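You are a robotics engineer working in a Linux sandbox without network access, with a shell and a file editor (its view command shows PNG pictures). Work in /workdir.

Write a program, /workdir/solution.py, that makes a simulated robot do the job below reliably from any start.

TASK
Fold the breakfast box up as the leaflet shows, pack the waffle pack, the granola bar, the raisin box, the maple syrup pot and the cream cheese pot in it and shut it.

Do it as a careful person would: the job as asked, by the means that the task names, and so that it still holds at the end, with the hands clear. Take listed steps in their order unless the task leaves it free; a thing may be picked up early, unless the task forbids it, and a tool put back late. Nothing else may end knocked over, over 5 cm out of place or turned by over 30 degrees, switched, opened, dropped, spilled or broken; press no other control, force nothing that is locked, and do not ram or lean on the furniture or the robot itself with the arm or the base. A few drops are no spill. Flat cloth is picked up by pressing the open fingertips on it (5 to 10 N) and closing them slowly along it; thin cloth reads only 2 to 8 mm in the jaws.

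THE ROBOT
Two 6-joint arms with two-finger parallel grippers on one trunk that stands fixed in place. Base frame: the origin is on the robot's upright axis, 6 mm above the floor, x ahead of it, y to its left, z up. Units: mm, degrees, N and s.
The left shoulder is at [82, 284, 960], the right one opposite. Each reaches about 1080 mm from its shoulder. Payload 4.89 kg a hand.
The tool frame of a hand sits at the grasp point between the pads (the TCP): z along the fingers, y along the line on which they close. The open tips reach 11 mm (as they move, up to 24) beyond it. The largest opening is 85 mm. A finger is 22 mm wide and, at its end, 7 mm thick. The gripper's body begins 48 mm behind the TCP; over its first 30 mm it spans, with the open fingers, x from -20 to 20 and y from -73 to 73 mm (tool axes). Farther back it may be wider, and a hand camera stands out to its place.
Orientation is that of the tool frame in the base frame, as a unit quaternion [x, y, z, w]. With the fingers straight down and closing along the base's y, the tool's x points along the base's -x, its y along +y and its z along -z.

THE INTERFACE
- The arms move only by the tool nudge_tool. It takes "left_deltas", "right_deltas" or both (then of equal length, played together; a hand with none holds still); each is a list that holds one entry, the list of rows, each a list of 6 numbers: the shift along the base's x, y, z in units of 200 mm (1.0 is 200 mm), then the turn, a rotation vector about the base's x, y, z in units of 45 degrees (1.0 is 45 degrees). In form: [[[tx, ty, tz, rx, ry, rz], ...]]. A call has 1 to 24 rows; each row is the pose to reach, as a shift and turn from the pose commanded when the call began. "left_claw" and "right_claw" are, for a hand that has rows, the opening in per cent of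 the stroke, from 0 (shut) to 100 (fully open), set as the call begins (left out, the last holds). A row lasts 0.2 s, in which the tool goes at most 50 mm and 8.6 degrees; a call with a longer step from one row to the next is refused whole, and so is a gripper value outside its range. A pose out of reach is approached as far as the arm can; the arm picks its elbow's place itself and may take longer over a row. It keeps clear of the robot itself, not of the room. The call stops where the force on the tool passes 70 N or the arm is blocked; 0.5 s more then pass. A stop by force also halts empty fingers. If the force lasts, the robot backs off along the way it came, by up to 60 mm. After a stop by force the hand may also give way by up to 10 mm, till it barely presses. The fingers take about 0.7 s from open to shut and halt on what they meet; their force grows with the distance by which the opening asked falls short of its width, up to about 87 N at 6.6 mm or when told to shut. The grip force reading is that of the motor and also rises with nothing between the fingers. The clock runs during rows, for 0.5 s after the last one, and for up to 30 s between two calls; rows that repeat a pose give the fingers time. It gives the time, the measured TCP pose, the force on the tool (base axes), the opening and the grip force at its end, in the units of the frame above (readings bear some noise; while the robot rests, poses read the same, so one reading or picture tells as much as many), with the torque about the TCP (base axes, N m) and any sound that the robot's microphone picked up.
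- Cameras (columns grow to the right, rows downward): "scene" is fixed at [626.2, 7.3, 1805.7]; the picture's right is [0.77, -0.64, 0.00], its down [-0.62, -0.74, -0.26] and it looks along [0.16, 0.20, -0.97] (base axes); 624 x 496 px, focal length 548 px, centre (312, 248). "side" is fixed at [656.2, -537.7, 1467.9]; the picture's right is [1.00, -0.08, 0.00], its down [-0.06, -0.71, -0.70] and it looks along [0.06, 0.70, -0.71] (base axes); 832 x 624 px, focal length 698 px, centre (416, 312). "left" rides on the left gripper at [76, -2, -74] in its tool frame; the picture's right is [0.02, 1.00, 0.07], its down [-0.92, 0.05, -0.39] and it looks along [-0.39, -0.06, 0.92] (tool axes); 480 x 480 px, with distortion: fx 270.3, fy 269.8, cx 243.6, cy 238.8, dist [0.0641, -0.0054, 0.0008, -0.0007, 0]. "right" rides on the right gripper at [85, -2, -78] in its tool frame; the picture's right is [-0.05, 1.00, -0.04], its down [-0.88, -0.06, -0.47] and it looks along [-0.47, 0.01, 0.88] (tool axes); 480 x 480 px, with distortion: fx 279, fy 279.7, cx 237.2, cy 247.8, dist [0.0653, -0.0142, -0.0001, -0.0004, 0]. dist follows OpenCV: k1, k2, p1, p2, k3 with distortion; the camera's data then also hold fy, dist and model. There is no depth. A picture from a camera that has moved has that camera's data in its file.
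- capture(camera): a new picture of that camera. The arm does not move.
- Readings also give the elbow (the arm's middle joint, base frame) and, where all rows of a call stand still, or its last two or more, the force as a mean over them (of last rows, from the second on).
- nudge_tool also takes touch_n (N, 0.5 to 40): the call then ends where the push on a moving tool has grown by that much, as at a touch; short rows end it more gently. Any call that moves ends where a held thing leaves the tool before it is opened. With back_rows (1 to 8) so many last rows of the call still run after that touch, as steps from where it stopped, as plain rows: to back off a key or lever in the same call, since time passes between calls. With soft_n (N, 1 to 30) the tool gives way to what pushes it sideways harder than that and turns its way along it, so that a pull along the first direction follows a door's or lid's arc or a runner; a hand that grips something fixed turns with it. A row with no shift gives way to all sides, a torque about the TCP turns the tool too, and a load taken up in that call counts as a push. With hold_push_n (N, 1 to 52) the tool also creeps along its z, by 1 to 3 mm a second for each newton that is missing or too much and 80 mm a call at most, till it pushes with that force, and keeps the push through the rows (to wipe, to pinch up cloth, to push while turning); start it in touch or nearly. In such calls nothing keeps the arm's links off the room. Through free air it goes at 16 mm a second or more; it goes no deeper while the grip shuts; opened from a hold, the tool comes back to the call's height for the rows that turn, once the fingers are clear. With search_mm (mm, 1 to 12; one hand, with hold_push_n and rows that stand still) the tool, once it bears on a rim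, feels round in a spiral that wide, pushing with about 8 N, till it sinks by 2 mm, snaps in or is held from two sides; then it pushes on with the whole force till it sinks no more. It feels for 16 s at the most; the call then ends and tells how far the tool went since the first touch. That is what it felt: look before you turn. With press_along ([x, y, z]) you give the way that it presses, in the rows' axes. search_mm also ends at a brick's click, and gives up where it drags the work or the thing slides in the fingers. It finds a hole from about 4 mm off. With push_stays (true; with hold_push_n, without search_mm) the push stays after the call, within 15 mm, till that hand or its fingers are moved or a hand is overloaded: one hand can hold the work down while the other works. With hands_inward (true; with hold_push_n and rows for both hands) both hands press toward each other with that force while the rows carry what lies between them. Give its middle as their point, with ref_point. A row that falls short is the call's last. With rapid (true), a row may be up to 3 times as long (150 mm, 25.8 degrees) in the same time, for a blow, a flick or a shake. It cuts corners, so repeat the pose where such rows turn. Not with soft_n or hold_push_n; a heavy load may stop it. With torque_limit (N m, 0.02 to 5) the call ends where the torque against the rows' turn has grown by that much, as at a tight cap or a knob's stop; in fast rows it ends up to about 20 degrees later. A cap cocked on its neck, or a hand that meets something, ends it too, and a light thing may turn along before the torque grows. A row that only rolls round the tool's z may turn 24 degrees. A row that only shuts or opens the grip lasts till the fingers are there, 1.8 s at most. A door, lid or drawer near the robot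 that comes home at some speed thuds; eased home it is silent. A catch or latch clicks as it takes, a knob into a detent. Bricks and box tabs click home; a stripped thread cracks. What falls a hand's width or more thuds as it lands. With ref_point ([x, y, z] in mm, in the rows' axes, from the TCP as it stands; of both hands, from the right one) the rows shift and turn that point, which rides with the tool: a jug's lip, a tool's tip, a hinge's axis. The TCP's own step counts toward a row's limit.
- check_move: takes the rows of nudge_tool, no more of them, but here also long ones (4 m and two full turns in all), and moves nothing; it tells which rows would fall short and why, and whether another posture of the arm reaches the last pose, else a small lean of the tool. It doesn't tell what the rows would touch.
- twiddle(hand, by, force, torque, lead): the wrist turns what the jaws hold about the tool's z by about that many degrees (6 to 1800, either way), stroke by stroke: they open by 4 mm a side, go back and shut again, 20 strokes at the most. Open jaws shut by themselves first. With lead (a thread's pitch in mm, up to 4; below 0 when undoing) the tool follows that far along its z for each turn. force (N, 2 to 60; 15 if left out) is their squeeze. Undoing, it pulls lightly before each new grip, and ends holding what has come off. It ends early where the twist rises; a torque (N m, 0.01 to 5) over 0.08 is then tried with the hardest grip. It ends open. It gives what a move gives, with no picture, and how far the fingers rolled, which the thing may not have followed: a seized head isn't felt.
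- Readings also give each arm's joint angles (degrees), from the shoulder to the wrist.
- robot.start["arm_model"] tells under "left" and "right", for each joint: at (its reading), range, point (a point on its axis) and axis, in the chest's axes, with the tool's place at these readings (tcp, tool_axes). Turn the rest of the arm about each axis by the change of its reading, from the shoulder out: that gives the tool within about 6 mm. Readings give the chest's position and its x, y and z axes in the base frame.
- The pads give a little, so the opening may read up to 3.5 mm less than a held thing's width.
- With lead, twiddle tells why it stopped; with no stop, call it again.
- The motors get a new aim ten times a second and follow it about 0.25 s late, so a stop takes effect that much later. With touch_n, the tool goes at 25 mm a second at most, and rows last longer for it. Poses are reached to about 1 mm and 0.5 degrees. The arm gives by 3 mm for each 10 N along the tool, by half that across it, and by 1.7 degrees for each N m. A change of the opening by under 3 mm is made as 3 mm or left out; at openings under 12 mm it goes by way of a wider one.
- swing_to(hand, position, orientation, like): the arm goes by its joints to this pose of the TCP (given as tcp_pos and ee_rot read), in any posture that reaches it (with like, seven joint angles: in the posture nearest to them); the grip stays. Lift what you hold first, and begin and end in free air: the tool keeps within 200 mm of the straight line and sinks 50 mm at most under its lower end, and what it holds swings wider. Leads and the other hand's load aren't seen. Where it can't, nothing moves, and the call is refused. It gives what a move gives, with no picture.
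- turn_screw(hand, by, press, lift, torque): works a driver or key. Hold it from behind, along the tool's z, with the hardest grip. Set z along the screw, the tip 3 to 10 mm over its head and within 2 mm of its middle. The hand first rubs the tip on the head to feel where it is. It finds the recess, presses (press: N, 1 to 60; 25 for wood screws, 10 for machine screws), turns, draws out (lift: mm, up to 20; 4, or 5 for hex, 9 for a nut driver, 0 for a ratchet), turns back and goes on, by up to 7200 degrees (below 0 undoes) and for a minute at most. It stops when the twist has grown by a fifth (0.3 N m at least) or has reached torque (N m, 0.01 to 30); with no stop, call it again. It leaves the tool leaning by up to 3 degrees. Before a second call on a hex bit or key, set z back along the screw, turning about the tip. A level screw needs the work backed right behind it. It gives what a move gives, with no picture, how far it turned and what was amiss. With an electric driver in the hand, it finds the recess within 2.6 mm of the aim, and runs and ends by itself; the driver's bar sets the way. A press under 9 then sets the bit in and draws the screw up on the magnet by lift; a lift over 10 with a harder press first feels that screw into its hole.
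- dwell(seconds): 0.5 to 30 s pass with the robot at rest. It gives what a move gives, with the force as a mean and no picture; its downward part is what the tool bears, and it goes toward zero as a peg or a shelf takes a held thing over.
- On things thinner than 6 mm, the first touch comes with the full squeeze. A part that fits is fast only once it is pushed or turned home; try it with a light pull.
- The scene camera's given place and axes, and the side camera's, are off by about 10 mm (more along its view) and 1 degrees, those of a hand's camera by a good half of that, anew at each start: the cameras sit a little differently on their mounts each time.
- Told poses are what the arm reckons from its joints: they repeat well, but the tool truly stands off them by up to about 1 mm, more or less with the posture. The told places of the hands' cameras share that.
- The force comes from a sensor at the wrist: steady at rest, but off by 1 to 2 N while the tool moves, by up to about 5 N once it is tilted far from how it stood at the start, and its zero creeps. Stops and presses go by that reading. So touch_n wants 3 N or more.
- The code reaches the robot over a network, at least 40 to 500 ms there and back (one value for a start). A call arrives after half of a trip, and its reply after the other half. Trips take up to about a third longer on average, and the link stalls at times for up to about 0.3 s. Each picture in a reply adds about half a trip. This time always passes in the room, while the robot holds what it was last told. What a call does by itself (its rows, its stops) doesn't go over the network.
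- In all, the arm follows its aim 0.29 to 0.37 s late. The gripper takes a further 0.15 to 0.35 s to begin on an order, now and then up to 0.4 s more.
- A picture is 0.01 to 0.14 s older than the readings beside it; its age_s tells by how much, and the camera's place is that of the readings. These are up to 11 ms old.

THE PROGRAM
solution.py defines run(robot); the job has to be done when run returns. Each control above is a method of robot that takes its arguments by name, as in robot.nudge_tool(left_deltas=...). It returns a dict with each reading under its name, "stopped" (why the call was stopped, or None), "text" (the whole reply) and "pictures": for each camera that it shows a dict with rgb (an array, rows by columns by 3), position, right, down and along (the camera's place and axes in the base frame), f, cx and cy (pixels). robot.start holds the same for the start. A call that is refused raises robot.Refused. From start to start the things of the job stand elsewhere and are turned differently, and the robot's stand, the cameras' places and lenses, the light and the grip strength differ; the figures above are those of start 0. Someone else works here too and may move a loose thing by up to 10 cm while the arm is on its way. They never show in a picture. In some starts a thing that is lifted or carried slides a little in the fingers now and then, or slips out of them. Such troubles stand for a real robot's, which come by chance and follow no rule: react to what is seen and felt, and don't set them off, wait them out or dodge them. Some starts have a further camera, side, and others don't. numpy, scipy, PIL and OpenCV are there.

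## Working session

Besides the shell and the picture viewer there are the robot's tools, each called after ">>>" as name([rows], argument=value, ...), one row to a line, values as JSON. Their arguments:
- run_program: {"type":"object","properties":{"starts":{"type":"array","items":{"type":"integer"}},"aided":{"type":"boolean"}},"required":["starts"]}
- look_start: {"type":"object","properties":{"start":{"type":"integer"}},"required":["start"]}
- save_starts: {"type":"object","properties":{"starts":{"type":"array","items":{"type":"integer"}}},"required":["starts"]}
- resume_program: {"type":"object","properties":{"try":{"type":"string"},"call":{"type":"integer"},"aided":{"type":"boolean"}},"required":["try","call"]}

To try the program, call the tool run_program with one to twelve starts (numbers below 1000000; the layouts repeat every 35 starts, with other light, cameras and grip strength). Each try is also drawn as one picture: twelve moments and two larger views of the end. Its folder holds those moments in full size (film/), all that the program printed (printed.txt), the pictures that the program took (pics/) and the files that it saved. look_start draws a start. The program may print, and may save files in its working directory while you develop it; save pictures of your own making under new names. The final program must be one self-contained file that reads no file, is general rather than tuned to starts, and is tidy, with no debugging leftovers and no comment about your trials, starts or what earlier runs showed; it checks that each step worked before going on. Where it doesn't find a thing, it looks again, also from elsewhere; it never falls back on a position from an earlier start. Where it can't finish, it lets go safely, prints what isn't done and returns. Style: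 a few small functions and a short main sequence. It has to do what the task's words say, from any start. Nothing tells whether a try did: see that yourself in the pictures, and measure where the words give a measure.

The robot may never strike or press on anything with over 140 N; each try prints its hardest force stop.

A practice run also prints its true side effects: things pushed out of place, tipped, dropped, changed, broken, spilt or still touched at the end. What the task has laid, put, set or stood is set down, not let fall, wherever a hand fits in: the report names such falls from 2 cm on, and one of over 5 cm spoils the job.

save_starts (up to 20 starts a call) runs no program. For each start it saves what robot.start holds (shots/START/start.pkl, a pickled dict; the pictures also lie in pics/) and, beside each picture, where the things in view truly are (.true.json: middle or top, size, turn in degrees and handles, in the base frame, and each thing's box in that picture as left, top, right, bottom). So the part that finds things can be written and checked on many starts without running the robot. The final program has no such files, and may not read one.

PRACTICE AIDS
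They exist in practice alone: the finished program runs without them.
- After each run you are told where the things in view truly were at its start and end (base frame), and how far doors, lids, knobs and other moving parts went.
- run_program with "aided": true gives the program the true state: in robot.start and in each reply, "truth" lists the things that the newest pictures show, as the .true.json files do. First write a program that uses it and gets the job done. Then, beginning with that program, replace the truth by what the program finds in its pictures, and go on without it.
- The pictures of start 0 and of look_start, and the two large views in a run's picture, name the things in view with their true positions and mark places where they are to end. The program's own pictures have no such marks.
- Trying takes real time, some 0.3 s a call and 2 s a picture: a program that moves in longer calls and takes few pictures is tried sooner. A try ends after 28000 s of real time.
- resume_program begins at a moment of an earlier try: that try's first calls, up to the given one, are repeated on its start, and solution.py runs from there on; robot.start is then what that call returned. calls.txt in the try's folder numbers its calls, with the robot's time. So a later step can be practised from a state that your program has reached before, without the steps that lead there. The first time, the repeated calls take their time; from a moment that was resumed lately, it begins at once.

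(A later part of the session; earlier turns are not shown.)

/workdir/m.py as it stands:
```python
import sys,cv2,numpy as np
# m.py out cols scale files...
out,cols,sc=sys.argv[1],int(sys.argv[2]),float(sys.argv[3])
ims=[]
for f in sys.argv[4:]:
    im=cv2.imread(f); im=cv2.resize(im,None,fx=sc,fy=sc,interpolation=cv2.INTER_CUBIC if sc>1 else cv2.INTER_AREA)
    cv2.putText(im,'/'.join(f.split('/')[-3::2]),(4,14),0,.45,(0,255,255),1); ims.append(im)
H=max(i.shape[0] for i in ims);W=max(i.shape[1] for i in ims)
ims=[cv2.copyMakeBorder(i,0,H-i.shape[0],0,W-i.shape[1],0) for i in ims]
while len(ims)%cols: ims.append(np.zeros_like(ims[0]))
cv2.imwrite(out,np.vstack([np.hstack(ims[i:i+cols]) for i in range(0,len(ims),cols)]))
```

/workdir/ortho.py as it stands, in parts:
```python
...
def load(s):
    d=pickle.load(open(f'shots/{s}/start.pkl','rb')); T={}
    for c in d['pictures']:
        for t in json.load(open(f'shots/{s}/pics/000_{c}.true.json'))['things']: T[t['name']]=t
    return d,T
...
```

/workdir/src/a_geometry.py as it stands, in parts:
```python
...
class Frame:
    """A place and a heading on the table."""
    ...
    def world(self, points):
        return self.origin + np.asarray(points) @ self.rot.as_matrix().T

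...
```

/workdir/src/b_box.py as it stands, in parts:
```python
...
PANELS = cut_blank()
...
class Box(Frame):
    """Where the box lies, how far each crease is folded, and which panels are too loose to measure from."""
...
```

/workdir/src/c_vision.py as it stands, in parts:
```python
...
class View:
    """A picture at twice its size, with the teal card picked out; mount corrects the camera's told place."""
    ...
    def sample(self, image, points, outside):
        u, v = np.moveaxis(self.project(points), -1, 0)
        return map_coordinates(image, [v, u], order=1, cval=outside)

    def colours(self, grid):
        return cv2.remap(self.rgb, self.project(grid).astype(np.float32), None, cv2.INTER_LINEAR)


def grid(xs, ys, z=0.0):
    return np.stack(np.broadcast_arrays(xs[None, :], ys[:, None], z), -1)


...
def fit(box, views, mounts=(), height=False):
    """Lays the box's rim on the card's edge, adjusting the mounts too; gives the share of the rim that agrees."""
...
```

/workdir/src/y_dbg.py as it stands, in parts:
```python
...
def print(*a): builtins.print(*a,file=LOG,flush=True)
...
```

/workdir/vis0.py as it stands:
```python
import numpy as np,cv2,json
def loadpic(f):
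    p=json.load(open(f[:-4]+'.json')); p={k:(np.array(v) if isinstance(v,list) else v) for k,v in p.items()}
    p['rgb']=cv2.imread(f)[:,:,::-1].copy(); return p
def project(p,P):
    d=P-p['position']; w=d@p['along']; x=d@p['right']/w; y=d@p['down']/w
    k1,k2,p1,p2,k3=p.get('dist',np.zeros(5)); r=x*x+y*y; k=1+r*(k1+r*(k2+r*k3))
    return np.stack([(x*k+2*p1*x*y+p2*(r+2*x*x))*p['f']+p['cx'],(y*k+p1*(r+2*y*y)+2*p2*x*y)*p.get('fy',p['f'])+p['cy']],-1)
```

>>> run_program(starts=[2,15,21,25,33,5], aided=true)

```text
start 2: the program ran to its end; ended at 78 s after 49 calls; force stops 0; side effects: none; picture: runs/031_start2/film.png
truly, at the start (base frame, mm): breakfast box middle [877.0, 189.0, 743.0], turned 23.0 degrees; waffle pack middle [850.0, -243.0, 752.0], turned -154.0 degrees; breakfast box inside top [877.0, 190.0, 744.0], turned 23.0 degrees; granola bar middle [907.0, -93.0, 751.0], turned -63.0 degrees; raisin box middle [965.0, -333.0, 750.0], turned 161.0 degrees; maple syrup pot middle [796.0, -161.0, 751.0], turned -8.0 degrees; cream cheese pot middle [767.0, -71.0, 751.0], turned 49.0 degrees; breakfast box left back ear middle [713.0, 246.0, 743.0], turned to 0.0 degrees (shut 90.0, open 0.0); breakfast box left side middle [760.0, 138.0, 743.0], turned to 0.0 degrees (shut 90.0, open 0.0); breakfast box left lid wing middle [676.0, 358.0, 743.0], turned to 0.0 degrees (shut 90.0, open 0.0); breakfast box left front ear middle [806.0, 30.0, 743.0], turned to -0.0 degrees (shut 90.0, open 0.0); breakfast box back wall middle [830.0, 297.0, 743.0], turned to -0.0 degrees (shut 90.0, open 0.0)
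truly, at the end (base frame, mm): breakfast box middle [877.0, 189.0, 743.0], turned 23.0 degrees; waffle pack middle [850.0, -243.0, 752.0], turned -154.0 degrees; breakfast box inside top [877.0, 190.0, 744.0], turned 23.0 degrees; granola bar middle [907.0, -93.0, 751.0], turned -63.0 degrees; raisin box middle [965.0, -333.0, 750.0], turned 161.0 degrees; maple syrup pot middle [796.0, -161.0, 751.0], turned -8.0 degrees; cream cheese pot middle [767.0, -71.0, 751.0], turned 49.0 degrees; breakfast box left lid wing middle [676.0, 358.0, 743.0], turned to 0.0 degrees (shut 90.0, open 0.0); breakfast box lid flap middle [743.0, 501.0, 743.0], turned to 0.0 degrees (shut 90.0, open 0.0); breakfast box lid middle [786.0, 401.0, 743.0], turned to 0.0 degrees (shut 90.0, open 0.0); breakfast box left back ear middle [713.0, 246.0, 743.0], turned to 0.0 degrees (shut 90.0, open 0.0)
truly, parts that move: breakfast box left back ear turns from 90 (shut) to 0 (open) degrees: 0 at the start, 0 to 0 on the way, 0 at the end; breakfast box left side turns from 90 (shut) to 0 (open) degrees: 0 at the start, 0 to 0 on the way, 0 at the end; breakfast box left lid wing turns from 90 (shut) to 0 (open) degrees: 0 at the start, 0 to 0 on the way, 0 at the end; breakfast box left front ear turns from 90 (shut) to 0 (open) degrees: -0 at the start, -0 to -0 on the way, -0 at the end; breakfast box back wall turns from 90 (shut) to 0 (open) degrees: -0 at the start, -0 to -0 on the way, -0 at the end; breakfast box lid turns from 90 (shut) to 0 (open) degrees: 0 at the start, 0 to 0 on the way, 0 at the end; breakfast box right back ear turns from 90 (shut) to 0 (open) degrees: 0 at the start, 0 to 0 on the way, 0 at the end; breakfast box right side turns from 90 (shut) to 0 (open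) degrees: 0 at the start, 0 to 0 on the way, 0 at the end

start 15: the program ran to its end; ended at 77 s after 49 calls; force stops 0; side effects: none; picture: runs/031_start15/film.png
truly, at the start (base frame, mm): breakfast box middle [812.0, 216.0, 737.0], turned -7.0 degrees; waffle pack middle [1039.0, -36.0, 746.0], turned 124.0 degrees; breakfast box inside top [812.0, 217.0, 739.0], turned -7.0 degrees; granola bar middle [751.0, -229.0, 745.0], turned 175.0 degrees; raisin box middle [973.0, -228.0, 745.0], turned -57.0 degrees; maple syrup pot middle [917.0, -109.0, 745.0], turned 52.0 degrees; cream cheese pot middle [773.0, -102.0, 745.0], turned 105.0 degrees; breakfast box left side middle [685.0, 231.0, 737.0], turned to 0.0 degrees (shut 90.0, open 0.0); breakfast box left back ear middle [698.0, 347.0, 737.0], turned to 0.0 degrees (shut 90.0, open 0.0); breakfast box left front ear middle [671.0, 114.0, 737.0], turned to -0.0 degrees (shut 90.0, open 0.0); breakfast box back wall middle [826.0, 333.0, 737.0], turned to -0.0 degrees (shut 90.0, open 0.0); breakfast box front wall middle [798.0, 98.0, 737.0], turned to -0.0 degrees (shut 90.0, open 0.0); breakfast box wall top middle [795.0, 69.0, 737.0], turned to -0.0 degrees (shut 90.0, open 0.0); breakfast box inner wall middle [791.0, 39.0, 737.0], turned to -0.0 degrees (shut 90.0, open 0.0); breakfast box left lid wing middle [722.0, 463.0, 737.0], turned to 0.0 degrees (shut 90.0, open 0.0); breakfast box right side middle [939.0, 201.0, 737.0], turned to 0.0 degrees (shut 90.0, open 0.0)
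truly, at the end (base frame, mm): breakfast box middle [812.0, 216.0, 737.0], turned -7.0 degrees; waffle pack middle [1039.0, -36.0, 746.0], turned 124.0 degrees; breakfast box inside top [812.0, 217.0, 739.0], turned -7.0 degrees; granola bar middle [751.0, -229.0, 745.0], turned 175.0 degrees; raisin box middle [973.0, -228.0, 745.0], turned -57.0 degrees; maple syrup pot middle [917.0, -109.0, 745.0], turned 52.0 degrees; cream cheese pot middle [773.0, -102.0, 745.0], turned 105.0 degrees; breakfast box left lid wing middle [722.0, 463.0, 737.0], turned to 0.0 degrees (shut 90.0, open 0.0); breakfast box left back ear middle [698.0, 347.0, 737.0], turned to 0.0 degrees (shut 90.0, open 0.0); breakfast box left side middle [685.0, 231.0, 737.0], turned to 0.0 degrees (shut 90.0, open 0.0); breakfast box lid middle [839.0, 445.0, 737.0], turned to 0.0 degrees (shut 90.0, open 0.0); breakfast box back wall middle [826.0, 333.0, 737.0], turned to -0.0 degrees (shut 90.0, open 0.0)
truly, parts that move: breakfast box left side turns from 90 (shut) to 0 (open) degrees: 0 at the start, 0 to 0 on the way, 0 at the end; breakfast box left back ear turns from 90 (shut) to 0 (open) degrees: 0 at the start, 0 to 0 on the way, 0 at the end; breakfast box left front ear turns from 90 (shut) to 0 (open) degrees: -0 at the start, -0 to -0 on the way, -0 at the end; breakfast box back wall turns from 90 (shut) to 0 (open) degrees: -0 at the start, -0 to -0 on the way, -0 at the end; breakfast box front wall turns from 90 (shut) to 0 (open) degrees: -0 at the start, -0 to -0 on the way, -0 at the end; breakfast box wall top turns from 90 (shut) to 0 (open) degrees: -0 at the start, -0 to -0 on the way, -0 at the end; breakfast box inner wall turns from 90 (shut) to 0 (open) degrees: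 -0 at the start, -0 to -0 on the way, -0 at the end; breakfast box left lid wing turns from 90 (shut) to 0 (open) degrees: 0 at the start, 0 to 0 on the way, 0 at the end

start 21: the program crashed; ended at 82 s after 48 calls; force stops 0; side effects: none; picture: runs/031_start21/film.png
truly, at the start (base frame, mm): breakfast box middle [816.0, 185.0, 751.0], turned 34.0 degrees; waffle pack middle [892.0, -116.0, 760.0], turned 112.0 degrees; breakfast box inside top [815.0, 187.0, 753.0], turned 34.0 degrees; granola bar middle [862.0, -238.0, 759.0], turned -144.0 degrees; raisin box middle [722.0, -116.0, 758.0], turned -76.0 degrees; maple syrup pot middle [801.0, -120.0, 759.0], turned 83.0 degrees; cream cheese pot middle [1021.0, -183.0, 759.0], turned -80.0 degrees; breakfast box left lid wing middle [587.0, 315.0, 751.0], turned to 0.0 degrees (shut 90.0, open 0.0); breakfast box left back ear middle [644.0, 212.0, 751.0], turned to 0.0 degrees (shut 90.0, open 0.0); breakfast box lid middle [687.0, 378.0, 751.0], turned to -0.0 degrees (shut 90.0, open 0.0); breakfast box back wall middle [750.0, 284.0, 751.0], turned to -0.0 degrees (shut 90.0, open 0.0); breakfast box lid flap middle [627.0, 468.0, 751.0], turned to 0.0 degrees (shut 90.0, open 0.0); breakfast box left side middle [709.0, 114.0, 751.0], turned to 0.0 degrees (shut 90.0, open 0.0); breakfast box right lid wing middle [783.0, 446.0, 751.0], turned to 0.0 degrees (shut 90.0, open 0.0); breakfast box right back ear middle [857.0, 354.0, 751.0], turned to 0.0 degrees (shut 90.0, open 0.0); breakfast box right side middle [922.0, 257.0, 751.0], turned to 0.0 degrees (shut 90.0, open 0.0)
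truly, at the end (base frame, mm): breakfast box middle [816.0, 185.0, 751.0], turned 34.0 degrees; waffle pack middle [892.0, -116.0, 760.0], turned 112.0 degrees; breakfast box inside top [815.0, 187.0, 753.0], turned 34.0 degrees; granola bar middle [862.0, -238.0, 759.0], turned -144.0 degrees; raisin box middle [722.0, -116.0, 758.0], turned -76.0 degrees; maple syrup pot middle [801.0, -120.0, 759.0], turned 83.0 degrees; cream cheese pot middle [1021.0, -183.0, 759.0], turned -80.0 degrees; breakfast box lid flap middle [627.0, 468.0, 751.0], turned to 0.0 degrees (shut 90.0, open 0.0); breakfast box left lid wing middle [587.0, 315.0, 751.0], turned to 0.0 degrees (shut 90.0, open 0.0); breakfast box inner wall middle [914.0, 38.0, 751.0], turned to -0.0 degrees (shut 90.0, open 0.0); breakfast box lid middle [687.0, 378.0, 751.0], turned to -0.0 degrees (shut 90.0, open 0.0); breakfast box wall top middle [898.0, 62.0, 751.0], turned to -0.0 degrees (shut 90.0, open 0.0); breakfast box left front ear middle [774.0, 17.0, 751.0], turned to -0.0 degrees (shut 90.0, open 0.0); breakfast box front wall middle [881.0, 87.0, 751.0], turned to -0.0 degrees (shut 90.0, open 0.0); breakfast box right lid wing middle [783.0, 446.0, 751.0], turned to 0.0 degrees (shut 90.0, open 0.0); breakfast box left back ear middle [644.0, 212.0, 751.0], turned to 0.0 degrees (shut 90.0, open 0.0)
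truly, parts that move: breakfast box left lid wing turns from 90 (shut) to 0 (open) degrees: 0 at the start, 0 to 0 on the way, 0 at the end; breakfast box left back ear turns from 90 (shut) to 0 (open) degrees: 0 at the start, 0 to 0 on the way, 0 at the end; breakfast box lid turns from 90 (shut) to 0 (open) degrees: -0 at the start, -0 to -0 on the way, -0 at the end; breakfast box back wall turns from 90 (shut) to 0 (open) degrees: -0 at the start, -0 to -0 on the way, -0 at the end; breakfast box lid flap turns from 90 (shut) to 0 (open) degrees: 0 at the start, 0 to 0 on the way, 0 at the end; breakfast box left side turns from 90 (shut) to 0 (open) degrees: 0 at the start, 0 to 0 on the way, 0 at the end; breakfast box right lid wing turns from 90 (shut) to 0 (open) degrees: 0 at the start, 0 to 0 on the way, 0 at the end; breakfast box right back ear turns from 90 (shut) to 0 (open) degrees: 0 at the start, 0 to 0 on the way, 0 at the end
Traceback (most recent call last):
  File "solution.py", line 391, in run
    R.park(740); robot.capture(camera='scene')
    ~~~~~~^^^^^
  File "solution.py", line 332, in park
    self.fly(Frame((520, 450 * self.side, table)), 270 * Z, DOWN, height=270)
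    ~~~~~~~~^^^^^^^^^^^^^^^^^^^^^^^^^^^^^^^^^^^^^^^^^^^^^^^^^^^^^^^^^^^^^^^^^
  File "solution.py", line 315, in fly
    self.follow(across + [(p1, r1)], **options)
    ~~~~~~~~~~~^^^^^^^^^^^^^^^^^^^^^^^^^^^^^^^^
  File "solution.py", line 274, in follow
    raise Failed(f"the {self.name} hand stopped: {self.readings['stopped'] or 'out of reach'}")
<run_path>.Failed: the right hand stopped: out of reach

start 25: the program ran to its end; ended at 82 s after 49 calls; force stops 0; side effects: none; picture: runs/031_start25/film.png
truly, at the start (base frame, mm): breakfast box middle [719.0, 160.0, 743.0], turned 2.0 degrees; waffle pack middle [850.0, -137.0, 752.0], turned 172.0 degrees; breakfast box inside top [719.0, 161.0, 745.0], turned 2.0 degrees; granola bar middle [1034.0, -103.0, 751.0], turned -3.0 degrees; raisin box middle [684.0, -101.0, 751.0], turned 28.0 degrees; maple syrup pot middle [668.0, -232.0, 751.0], turned -75.0 degrees; cream cheese pot middle [774.0, -304.0, 751.0], turned -48.0 degrees; breakfast box left back ear middle [586.0, 272.0, 743.0], turned to 0.0 degrees (shut 90.0, open 0.0); breakfast box left side middle [591.0, 155.0, 743.0], turned to -0.0 degrees (shut 90.0, open 0.0); breakfast box left lid wing middle [592.0, 390.0, 743.0], turned to 0.0 degrees (shut 90.0, open 0.0); breakfast box left front ear middle [595.0, 37.0, 743.0], turned to -0.0 degrees (shut 90.0, open 0.0); breakfast box back wall middle [714.0, 278.0, 743.0], turned to -0.0 degrees (shut 90.0, open 0.0); breakfast box lid middle [710.0, 391.0, 743.0], turned to 0.0 degrees (shut 90.0, open 0.0); breakfast box front wall middle [723.0, 41.0, 743.0], turned to -0.0 degrees (shut 90.0, open 0.0); breakfast box wall top middle [725.0, 12.0, 743.0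], turned to -0.0 degrees (shut 90.0, open 0.0); breakfast box inner wall middle [726.0, -18.0, 743.0], turned to -0.0 degrees (shut 90.0, open 0.0)
truly, at the end (base frame, mm): breakfast box middle [719.0, 160.0, 743.0], turned 2.0 degrees; waffle pack middle [850.0, -137.0, 752.0], turned 172.0 degrees; breakfast box inside top [719.0, 161.0, 745.0], turned 2.0 degrees; granola bar middle [1034.0, -103.0, 751.0], turned -3.0 degrees; raisin box middle [684.0, -101.0, 751.0], turned 28.0 degrees; maple syrup pot middle [668.0, -232.0, 751.0], turned -75.0 degrees; cream cheese pot middle [774.0, -304.0, 751.0], turned -48.0 degrees; breakfast box left lid wing middle [592.0, 390.0, 743.0], turned to 0.0 degrees (shut 90.0, open 0.0); breakfast box left back ear middle [586.0, 272.0, 743.0], turned to 0.0 degrees (shut 90.0, open 0.0); breakfast box lid flap middle [706.0, 499.0, 743.0], turned to 0.0 degrees (shut 90.0, open 0.0); breakfast box lid middle [710.0, 391.0, 743.0], turned to 0.0 degrees (shut 90.0, open 0.0); breakfast box back wall middle [714.0, 278.0, 743.0], turned to -0.0 degrees (shut 90.0, open 0.0); breakfast box left side middle [591.0, 155.0, 743.0], turned to -0.0 degrees (shut 90.0, open 0.0); breakfast box right lid wing middle [827.0, 399.0, 743.0], turned to 0.0 degrees (shut 90.0, open 0.0)
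truly, parts that move: breakfast box left back ear turns from 90 (shut) to 0 (open) degrees: 0 at the start, 0 to 0 on the way, 0 at the end; breakfast box left side turns from 90 (shut) to 0 (open) degrees: -0 at the start, -0 to -0 on the way, -0 at the end; breakfast box left lid wing turns from 90 (shut) to 0 (open) degrees: 0 at the start, 0 to 0 on the way, 0 at the end; breakfast box left front ear turns from 90 (shut) to 0 (open) degrees: -0 at the start, -0 to -0 on the way, -0 at the end; breakfast box back wall turns from 90 (shut) to 0 (open) degrees: -0 at the start, -0 to -0 on the way, -0 at the end; breakfast box lid turns from 90 (shut) to 0 (open) degrees: 0 at the start, 0 to 0 on the way, 0 at the end; breakfast box front wall turns from 90 (shut) to 0 (open) degrees: -0 at the start, -0 to -0 on the way, -0 at the end; breakfast box wall top turns from 90 (shut) to 0 (open) degrees: -0 at the start, -0 to -0 on the way, -0 at the end

start 33: the program ran to its end; ended at 84 s after 49 calls; force stops 0; side effects: none; picture: runs/031_start33/film.png
truly, at the start (base frame, mm): breakfast box middle [753.0, 340.0, 742.0], turned 23.0 degrees; waffle pack middle [673.0, -185.0, 750.0], turned -107.0 degrees; breakfast box inside top [752.0, 342.0, 744.0], turned 23.0 degrees; granola bar middle [873.0, -47.0, 750.0], turned -136.0 degrees; raisin box middle [766.0, -7.0, 750.0], turned -25.0 degrees; maple syrup pot middle [669.0, 46.0, 751.0], turned -84.0 degrees; cream cheese pot middle [855.0, -142.0, 751.0], turned 115.0 degrees; breakfast box left back ear middle [589.0, 399.0, 742.0], turned to 0.0 degrees (shut 90.0, open 0.0); breakfast box back wall middle [707.0, 450.0, 742.0], turned to -0.0 degrees (shut 90.0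, open 0.0); breakfast box left lid wing middle [553.0, 511.0, 742.0], turned to 0.0 degrees (shut 90.0, open 0.0); breakfast box lid middle [663.0, 554.0, 742.0], turned to -0.0 degrees (shut 90.0, open 0.0); breakfast box left side middle [634.0, 291.0, 742.0], turned to 0.0 degrees (shut 90.0, open 0.0); breakfast box right back ear middle [825.0, 498.0, 742.0], turned to 0.0 degrees (shut 90.0, open 0.0); breakfast box lid flap middle [621.0, 654.0, 742.0], turned to 0.0 degrees (shut 90.0, open 0.0); breakfast box right lid wing middle [770.0, 602.0, 742.0], turned to 0.0 degrees (shut 90.0, open 0.0); breakfast box right side middle [871.0, 390.0, 742.0], turned to 0.0 degrees (shut 90.0, open 0.0)
truly, at the end (base frame, mm): breakfast box middle [753.0, 340.0, 742.0], turned 23.0 degrees; waffle pack middle [673.0, -185.0, 750.0], turned -107.0 degrees; breakfast box inside top [752.0, 342.0, 744.0], turned 23.0 degrees; granola bar middle [873.0, -47.0, 750.0], turned -136.0 degrees; raisin box middle [766.0, -7.0, 750.0], turned -25.0 degrees; maple syrup pot middle [669.0, 46.0, 751.0], turned -84.0 degrees; cream cheese pot middle [855.0, -142.0, 751.0], turned 115.0 degrees; breakfast box left lid wing middle [553.0, 511.0, 742.0], turned to 0.0 degrees (shut 90.0, open 0.0); breakfast box left back ear middle [589.0, 399.0, 742.0], turned to 0.0 degrees (shut 90.0, open 0.0); breakfast box lid middle [663.0, 554.0, 742.0], turned to -0.0 degrees (shut 90.0, open 0.0); breakfast box back wall middle [707.0, 450.0, 742.0], turned to -0.0 degrees (shut 90.0, open 0.0); breakfast box left side middle [634.0, 291.0, 742.0], turned to 0.0 degrees (shut 90.0, open 0.0); breakfast box lid flap middle [621.0, 654.0, 742.0], turned to 0.0 degrees (shut 90.0, open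 0.0); breakfast box right lid wing middle [770.0, 602.0, 742.0], turned to 0.0 degrees (shut 90.0, open 0.0); breakfast box right back ear middle [825.0, 498.0, 742.0], turned to 0.0 degrees (shut 90.0, open 0.0); breakfast box left front ear middle [680.0, 183.0, 742.0], turned to -0.0 degrees (shut 90.0, open 0.0)
truly, parts that move: breakfast box left back ear turns from 90 (shut) to 0 (open) degrees: 0 at the start, 0 to 0 on the way, 0 at the end; breakfast box back wall turns from 90 (shut) to 0 (open) degrees: -0 at the start, -0 to -0 on the way, -0 at the end; breakfast box left lid wing turns from 90 (shut) to 0 (open) degrees: 0 at the start, 0 to 0 on the way, 0 at the end; breakfast box lid turns from 90 (shut) to 0 (open) degrees: -0 at the start, -0 to -0 on the way, -0 at the end; breakfast box left side turns from 90 (shut) to 0 (open) degrees: 0 at the start, 0 to 0 on the way, 0 at the end; breakfast box right back ear turns from 90 (shut) to 0 (open) degrees: 0 at the start, 0 to 0 on the way, 0 at the end; breakfast box lid flap turns from 90 (shut) to 0 (open) degrees: 0 at the start, 0 to 0 on the way, 0 at the end; breakfast box right lid wing turns from 90 (shut) to 0 (open) degrees: 0 at the start, 0 to 0 on the way, 0 at the end

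start 5: the program ran to its end; ended at 74 s after 49 calls; force stops 0; side effects: none; picture: runs/031_start5/film.png
truly, at the start (base frame, mm): breakfast box middle [775.0, 98.0, 750.0], turned 20.0 degrees; waffle pack middle [934.0, -321.0, 759.0], turned -66.0 degrees; breakfast box inside top [774.0, 99.0, 752.0], turned 20.0 degrees; granola bar middle [800.0, -207.0, 757.0], turned 47.0 degrees; raisin box middle [789.0, -355.0, 757.0], turned -72.0 degrees; maple syrup pot middle [631.0, -202.0, 759.0], turned 23.0 degrees; cream cheese pot middle [900.0, -426.0, 759.0], turned 35.0 degrees; breakfast box left back ear middle [614.0, 165.0, 750.0], turned to 0.0 degrees (shut 90.0, open 0.0); breakfast box back wall middle [734.0, 209.0, 750.0], turned to -0.0 degrees (shut 90.0, open 0.0); breakfast box left side middle [654.0, 54.0, 750.0], turned to 0.0 degrees (shut 90.0, open 0.0); breakfast box left lid wing middle [584.0, 278.0, 750.0], turned to 0.0 degrees (shut 90.0, open 0.0); breakfast box lid middle [696.0, 315.0, 750.0], turned to -0.0 degrees (shut 90.0, open 0.0); breakfast box right back ear middle [855.0, 252.0, 750.0], turned to 0.0 degrees (shut 90.0, open 0.0); breakfast box left front ear middle [694.0, -56.0, 750.0], turned to -0.0 degrees (shut 90.0, open 0.0); breakfast box right side middle [895.0, 141.0, 750.0], turned to 0.0 degrees (shut 90.0, open 0.0); breakfast box front wall middle [815.0, -13.0, 750.0], turned to -0.0 degrees (shut 90.0, open 0.0)
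truly, at the end (base frame, mm): breakfast box middle [775.0, 98.0, 750.0], turned 20.0 degrees; waffle pack middle [934.0, -321.0, 759.0], turned -66.0 degrees; breakfast box inside top [774.0, 99.0, 752.0], turned 20.0 degrees; granola bar middle [800.0, -207.0, 757.0], turned 47.0 degrees; raisin box middle [789.0, -355.0, 757.0], turned -72.0 degrees; maple syrup pot middle [631.0, -202.0, 759.0], turned 23.0 degrees; cream cheese pot middle [900.0, -426.0, 759.0], turned 35.0 degrees; breakfast box lid flap middle [659.0, 417.0, 750.0], turned to 0.0 degrees (shut 90.0, open 0.0); breakfast box left lid wing middle [584.0, 278.0, 750.0], turned to 0.0 degrees (shut 90.0, open 0.0); breakfast box lid middle [696.0, 315.0, 750.0], turned to -0.0 degrees (shut 90.0, open 0.0); breakfast box right lid wing middle [806.0, 359.0, 750.0], turned to 0.0 degrees (shut 90.0, open 0.0); breakfast box left back ear middle [614.0, 165.0, 750.0], turned to 0.0 degrees (shut 90.0, open 0.0); breakfast box back wall middle [734.0, 209.0, 750.0], turned to -0.0 degrees (shut 90.0, open 0.0)
truly, parts that move: breakfast box left back ear turns from 90 (shut) to 0 (open) degrees: 0 at the start, 0 to 0 on the way, 0 at the end; breakfast box back wall turns from 90 (shut) to 0 (open) degrees: -0 at the start, -0 to -0 on the way, -0 at the end; breakfast box left side turns from 90 (shut) to 0 (open) degrees: 0 at the start, 0 to 0 on the way, 0 at the end; breakfast box left lid wing turns from 90 (shut) to 0 (open) degrees: 0 at the start, 0 to 0 on the way, 0 at the end; breakfast box lid turns from 90 (shut) to 0 (open) degrees: -0 at the start, -0 to -0 on the way, -0 at the end; breakfast box right back ear turns from 90 (shut) to 0 (open) degrees: 0 at the start, 0 to 0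 on the way, 0 at the end; breakfast box left front ear turns from 90 (shut) to 0 (open) degrees: -0 at the start, -0 to -0 on the way, -0 at the end; breakfast box right side turns from 90 (shut) to 0 (open) degrees: 0 at the start, 0 to 0 on the way, 0 at the end
```

```bash
cd /workdir && tail -n 20 runs/031*/log.txt | cut -c1-200; python3 m.py v/a.png 5 0.75 $(ls runs/031_start21/pics/*.png | tail -16 | head -15)
```

```text
==> runs/031_start15/log.txt <==
20 fit 0.58 err[-0.5 -1.1 -0.9] -0.0 [-6.6 -2.7 -5.1 0.3 -0.5 -1.1] [-0.2 1.7 -10. 0.1 -0.1 0.3] | box=(812,216,737,-7,0)

==> runs/031_start2/log.txt <==
20 fit 0.62 err[-0.4 0.7 -2.7] 0.1 [-1.9 0.4 -9.1 0.2 0.3 0.2] [-1.6 -0.3 9.3 -0.9 -0.5 0.5] | box=(877,189,743,23,0)

==> runs/031_start21/log.txt <==
20 fit 0.60 err[0.4 0.3 0.6] 0.1 [-3.7 6.2 -2.5 -0.3 0.5 -0.4] [3.1 1.4 13.4 -0.4 -0.1 0. ] | box=(816,185,751,34,0)
   ! 48 right hand out of reach, approached as far as the arm can: row 3 (row 3: joint 3 at its end (1 is at the shoulder); short by 13.0 mm and 0.0 degrees)

==> runs/031_start25/log.txt <==
20 fit 0.62 err[-0.5 -1. -4.1] -0.1 [-7.5 -5. 1.1 0.1 0.3 -0.4] [-4.9 6.7 -4.5 0.1 0.5 -0.4] | box=(719,160,743,2,0)

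==> runs/031_start33/log.txt <==
20 fit 0.70 err[-0.9 1.1 -1.2] -0.3 [1.3 4.6 8.8 0.4 0.5 -0.1] [2.8 -5.2 1.2 0.5 0.1 -0.7] | box=(753,340,742,23,0)

==> runs/031_start5/log.txt <==
20 fit 0.64 err[-0.8 0.7 -2. ] -0.2 [-2.2 -0.9 11.7 0.6 -0.3 0.5] [-3.7 -0.3 -10.4 0.2 -0.1 0.4] | box=(775,98,750,20,0)
```

View /workdir/v/a.png

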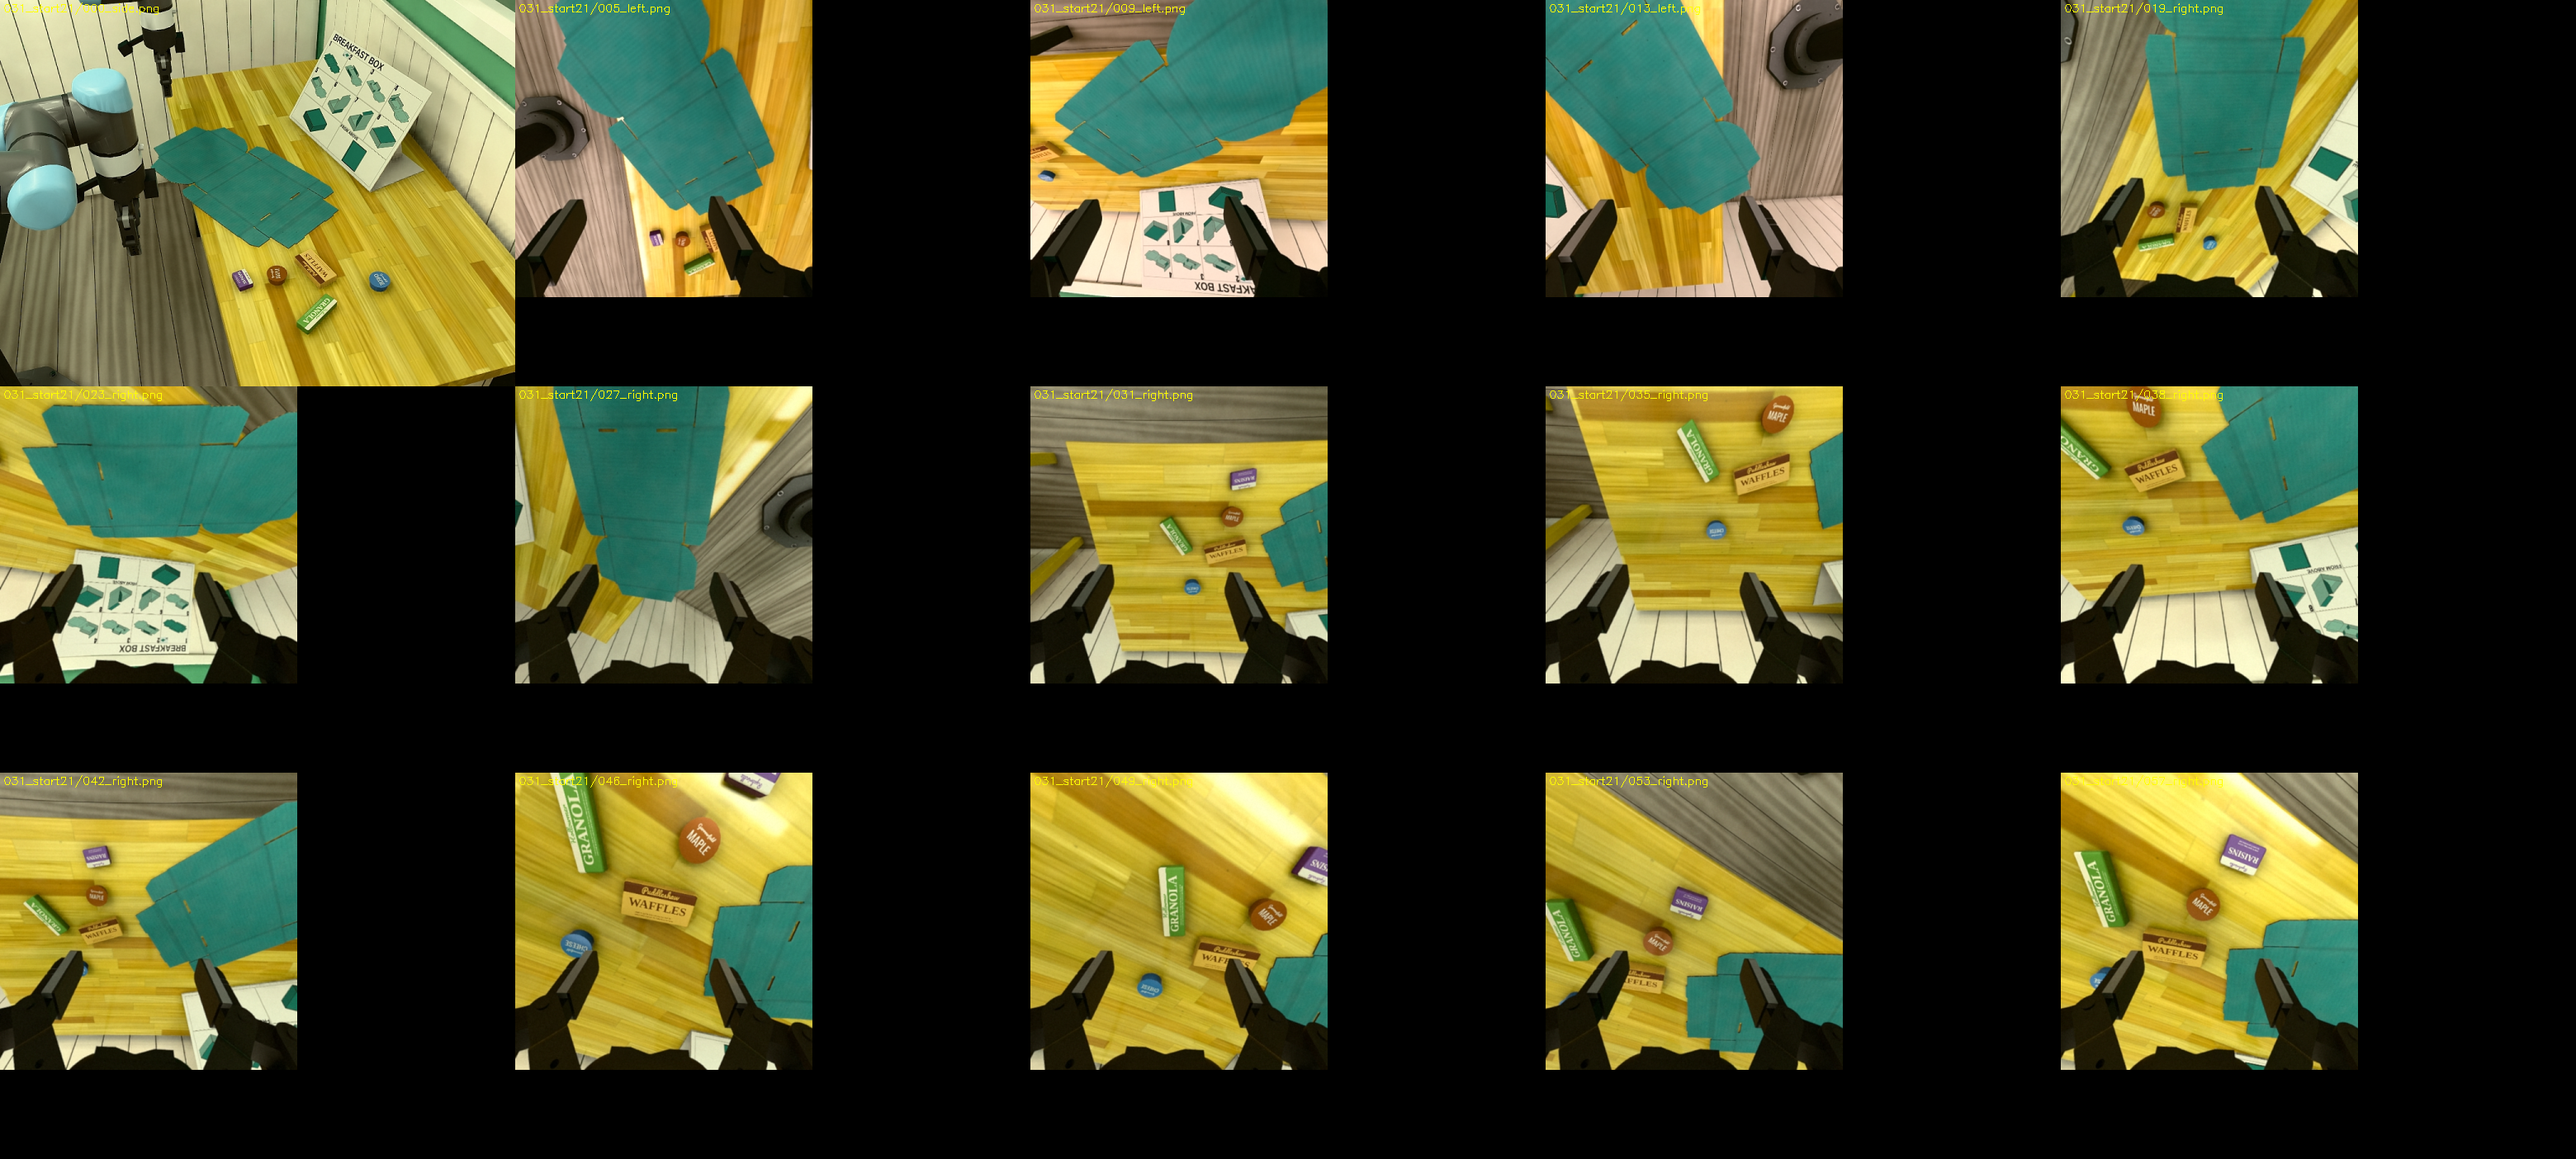

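```bash
cd /workdir
cat > dev.py <<'EOF'
import time,os,glob,json,sys
exec(''.join(open(f).read() for f in sorted(glob.glob('src/[a-w]*.py'))))
from vis0 import loadpic
from ortho import load
np.set_printoptions(precision=1,suppress=True,linewidth=200)
def survey_data(d):
    fs=[f for f in sorted(glob.glob(d+'/pics/*.png')) if '000_' not in f]
    T=json.loads(open(d+'/truth.jsonl').readlines()[-1])[1]
    M={'left':np.zeros(6),'right':np.zeros(6),'scene':np.zeros(6)}
    vs=[View(loadpic(f),M[f.split('_')[-1][:-4]]) for f in fs]
    B=T['breakfast box']; b=Box((*B['centre'][:2],(B['centre'][2]+sum(B['foot_top_z']))/3-1.5),B['yaw'])
    fit(b,vs[:6],[M['left'],M['right']])
    return b,vs,T
EOF
cat > t5.py <<'EOF'
from dev import *
acc=0;cnt=0; xs=np.arange(-175,175,.4); ys=np.arange(-220,380,.4); labs={}
for d in sorted(glob.glob('runs/031*')):
    b,vs,T=survey_data(d); G=b.world(grid(xs,ys,3.0))
    for v in vs[:6]:
        c=v.sample(v.card.astype('f'),G,0); n=v.sample(v.bare.astype('f'),G,0); acc+=c; cnt+=c+n
    for n,v in zip(('waffle pack','granola bar','raisin box','maple syrup pot','cream cheese pot'),vs[10:15]):
        t=T[n]; k=t['size'][0]/{'w':100,'g':100,'r':50,'m':44,'c':44}[n[0]]
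        f=Frame((*t['centre'][:2],t['foot_top_z'][1]),t['yaw'])
        labs.setdefault(n,[]).append(v.colours(f.world(k*grid(np.arange(-60,60,.5),np.arange(35,-35,-.5)))))
im=cv2.cvtColor((acc/np.maximum(cnt,.1)*200).astype('uint8'),cv2.COLOR_GRAY2BGR)
for n,(p,c,o) in PANELS.items(): cv2.polylines(im,[((np.array(o)-[-175,-220])/.4).round().astype('i')],True,(0,0,255),1)
cv2.imwrite('v/a.png',im.transpose(1,0,2)); np.save('v/outline.npy',acc/np.maximum(cnt,.1))
cv2.imwrite('v/b.png',np.vstack([np.hstack(l) for l in labs.values()])[:,:,::-1])
m=acc/np.maximum(cnt,.1)>.5
for y in (-200,-190,-170,-155,-147,-140,-130,-110,-80,0,80,110,130,140,147,152,156,160,170,180,190,200,210,220,240,260,280,290,294,298,302,306,310,314,320,330,340,350,355,360):
    r=xs[m[int((y+220)/.4)]]; print(f'{y}:{r.min():.1f},{r.max():.1f}' if len(r) else '',end=' ')
print()
for x in (0,30,55,80,120): r=ys[m[:,int((x+175)/.4)]]; print(x,round(r.min(),1),round(r.max(),1),end=' | ')
for n in labs: print(n,[load(s)[1][n]['size'] for s in range(6)])
EOF
python3 t5.py
```

```text
-200:-95.0,95.0 -190:-96.2,96.2 -170:-97.4,97.4 -155:-98.2,98.2 -147:-142.2,141.8 -140:-146.6,146.6 -130:-151.4,151.4 -110:-152.6,152.6 -80:-154.2,154.2 0:-154.2,154.6 80:-154.6,154.2 110:-152.6,152.6 130:-151.4,151.4 140:-146.6,146.2 147:-142.6,142.2 152:-107.8,107.8 156:-111.0,110.6 160:-116.2,115.4 170:-124.6,124.2 180:-131.4,131.0 190:-136.6,136.6 200:-141.4,141.0 210:-141.8,141.8 220:-142.2,141.8 240:-142.2,141.8 260:-141.8,141.8 280:-141.8,141.8 290:-141.4,141.4 294:-139.4,139.4 298:-131.8,131.0 302:-120.6,120.6 306:-111.4,110.6 310:-101.4,100.2 314:-98.2,97.0 320:-92.6,91.8 330:-89.0,89.0 340:-86.6,86.2 350:-83.8,83.8 355:-82.2,82.6 360:-80.6,81.0 
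0 -202.4 362.8 | 30 -202.4 362.8 | 55 -205.2 362.8 | 80 -202.4 361.2 | 120 -148.0 302.4 | waffle pack [[97.0, 48.0, 19.0], [96.0, 48.0, 19.0], [96.0, 48.0, 21.0], [107.0, 54.0, 19.0], [94.0, 47.0, 19.0], [103.0, 51.0, 21.0]]
granola bar [[102.0, 33.0, 18.0], [108.0, 35.0, 17.0], [99.0, 32.0, 19.0], [94.0, 30.0, 18.0], [105.0, 33.0, 19.0], [104.0, 33.0, 17.0]]
raisin box [[48.0, 35.0, 19.0], [47.0, 34.0, 18.0], [46.0, 33.0, 17.0], [50.0, 36.0, 18.0], [48.0, 34.0, 18.0], [54.0, 39.0, 17.0]]
maple syrup pot [[42.0, 42.0, 18.0], [45.0, 45.0, 18.0], [41.0, 41.0, 20.0], [48.0, 48.0, 20.0], [43.0, 43.0, 19.0], [46.0, 46.0, 21.0]]
cream cheese pot [[42.0, 42.0, 18.0], [45.0, 45.0, 18.0], [41.0, 41.0, 20.0], [48.0, 48.0, 20.0], [43.0, 43.0, 19.0], [46.0, 46.0, 21.0]][ WARN:0@11.875] global loadsave.cpp:1063 imwrite_ Unsupported depth image for selected encoder is fallbacked to CV_8U.
```

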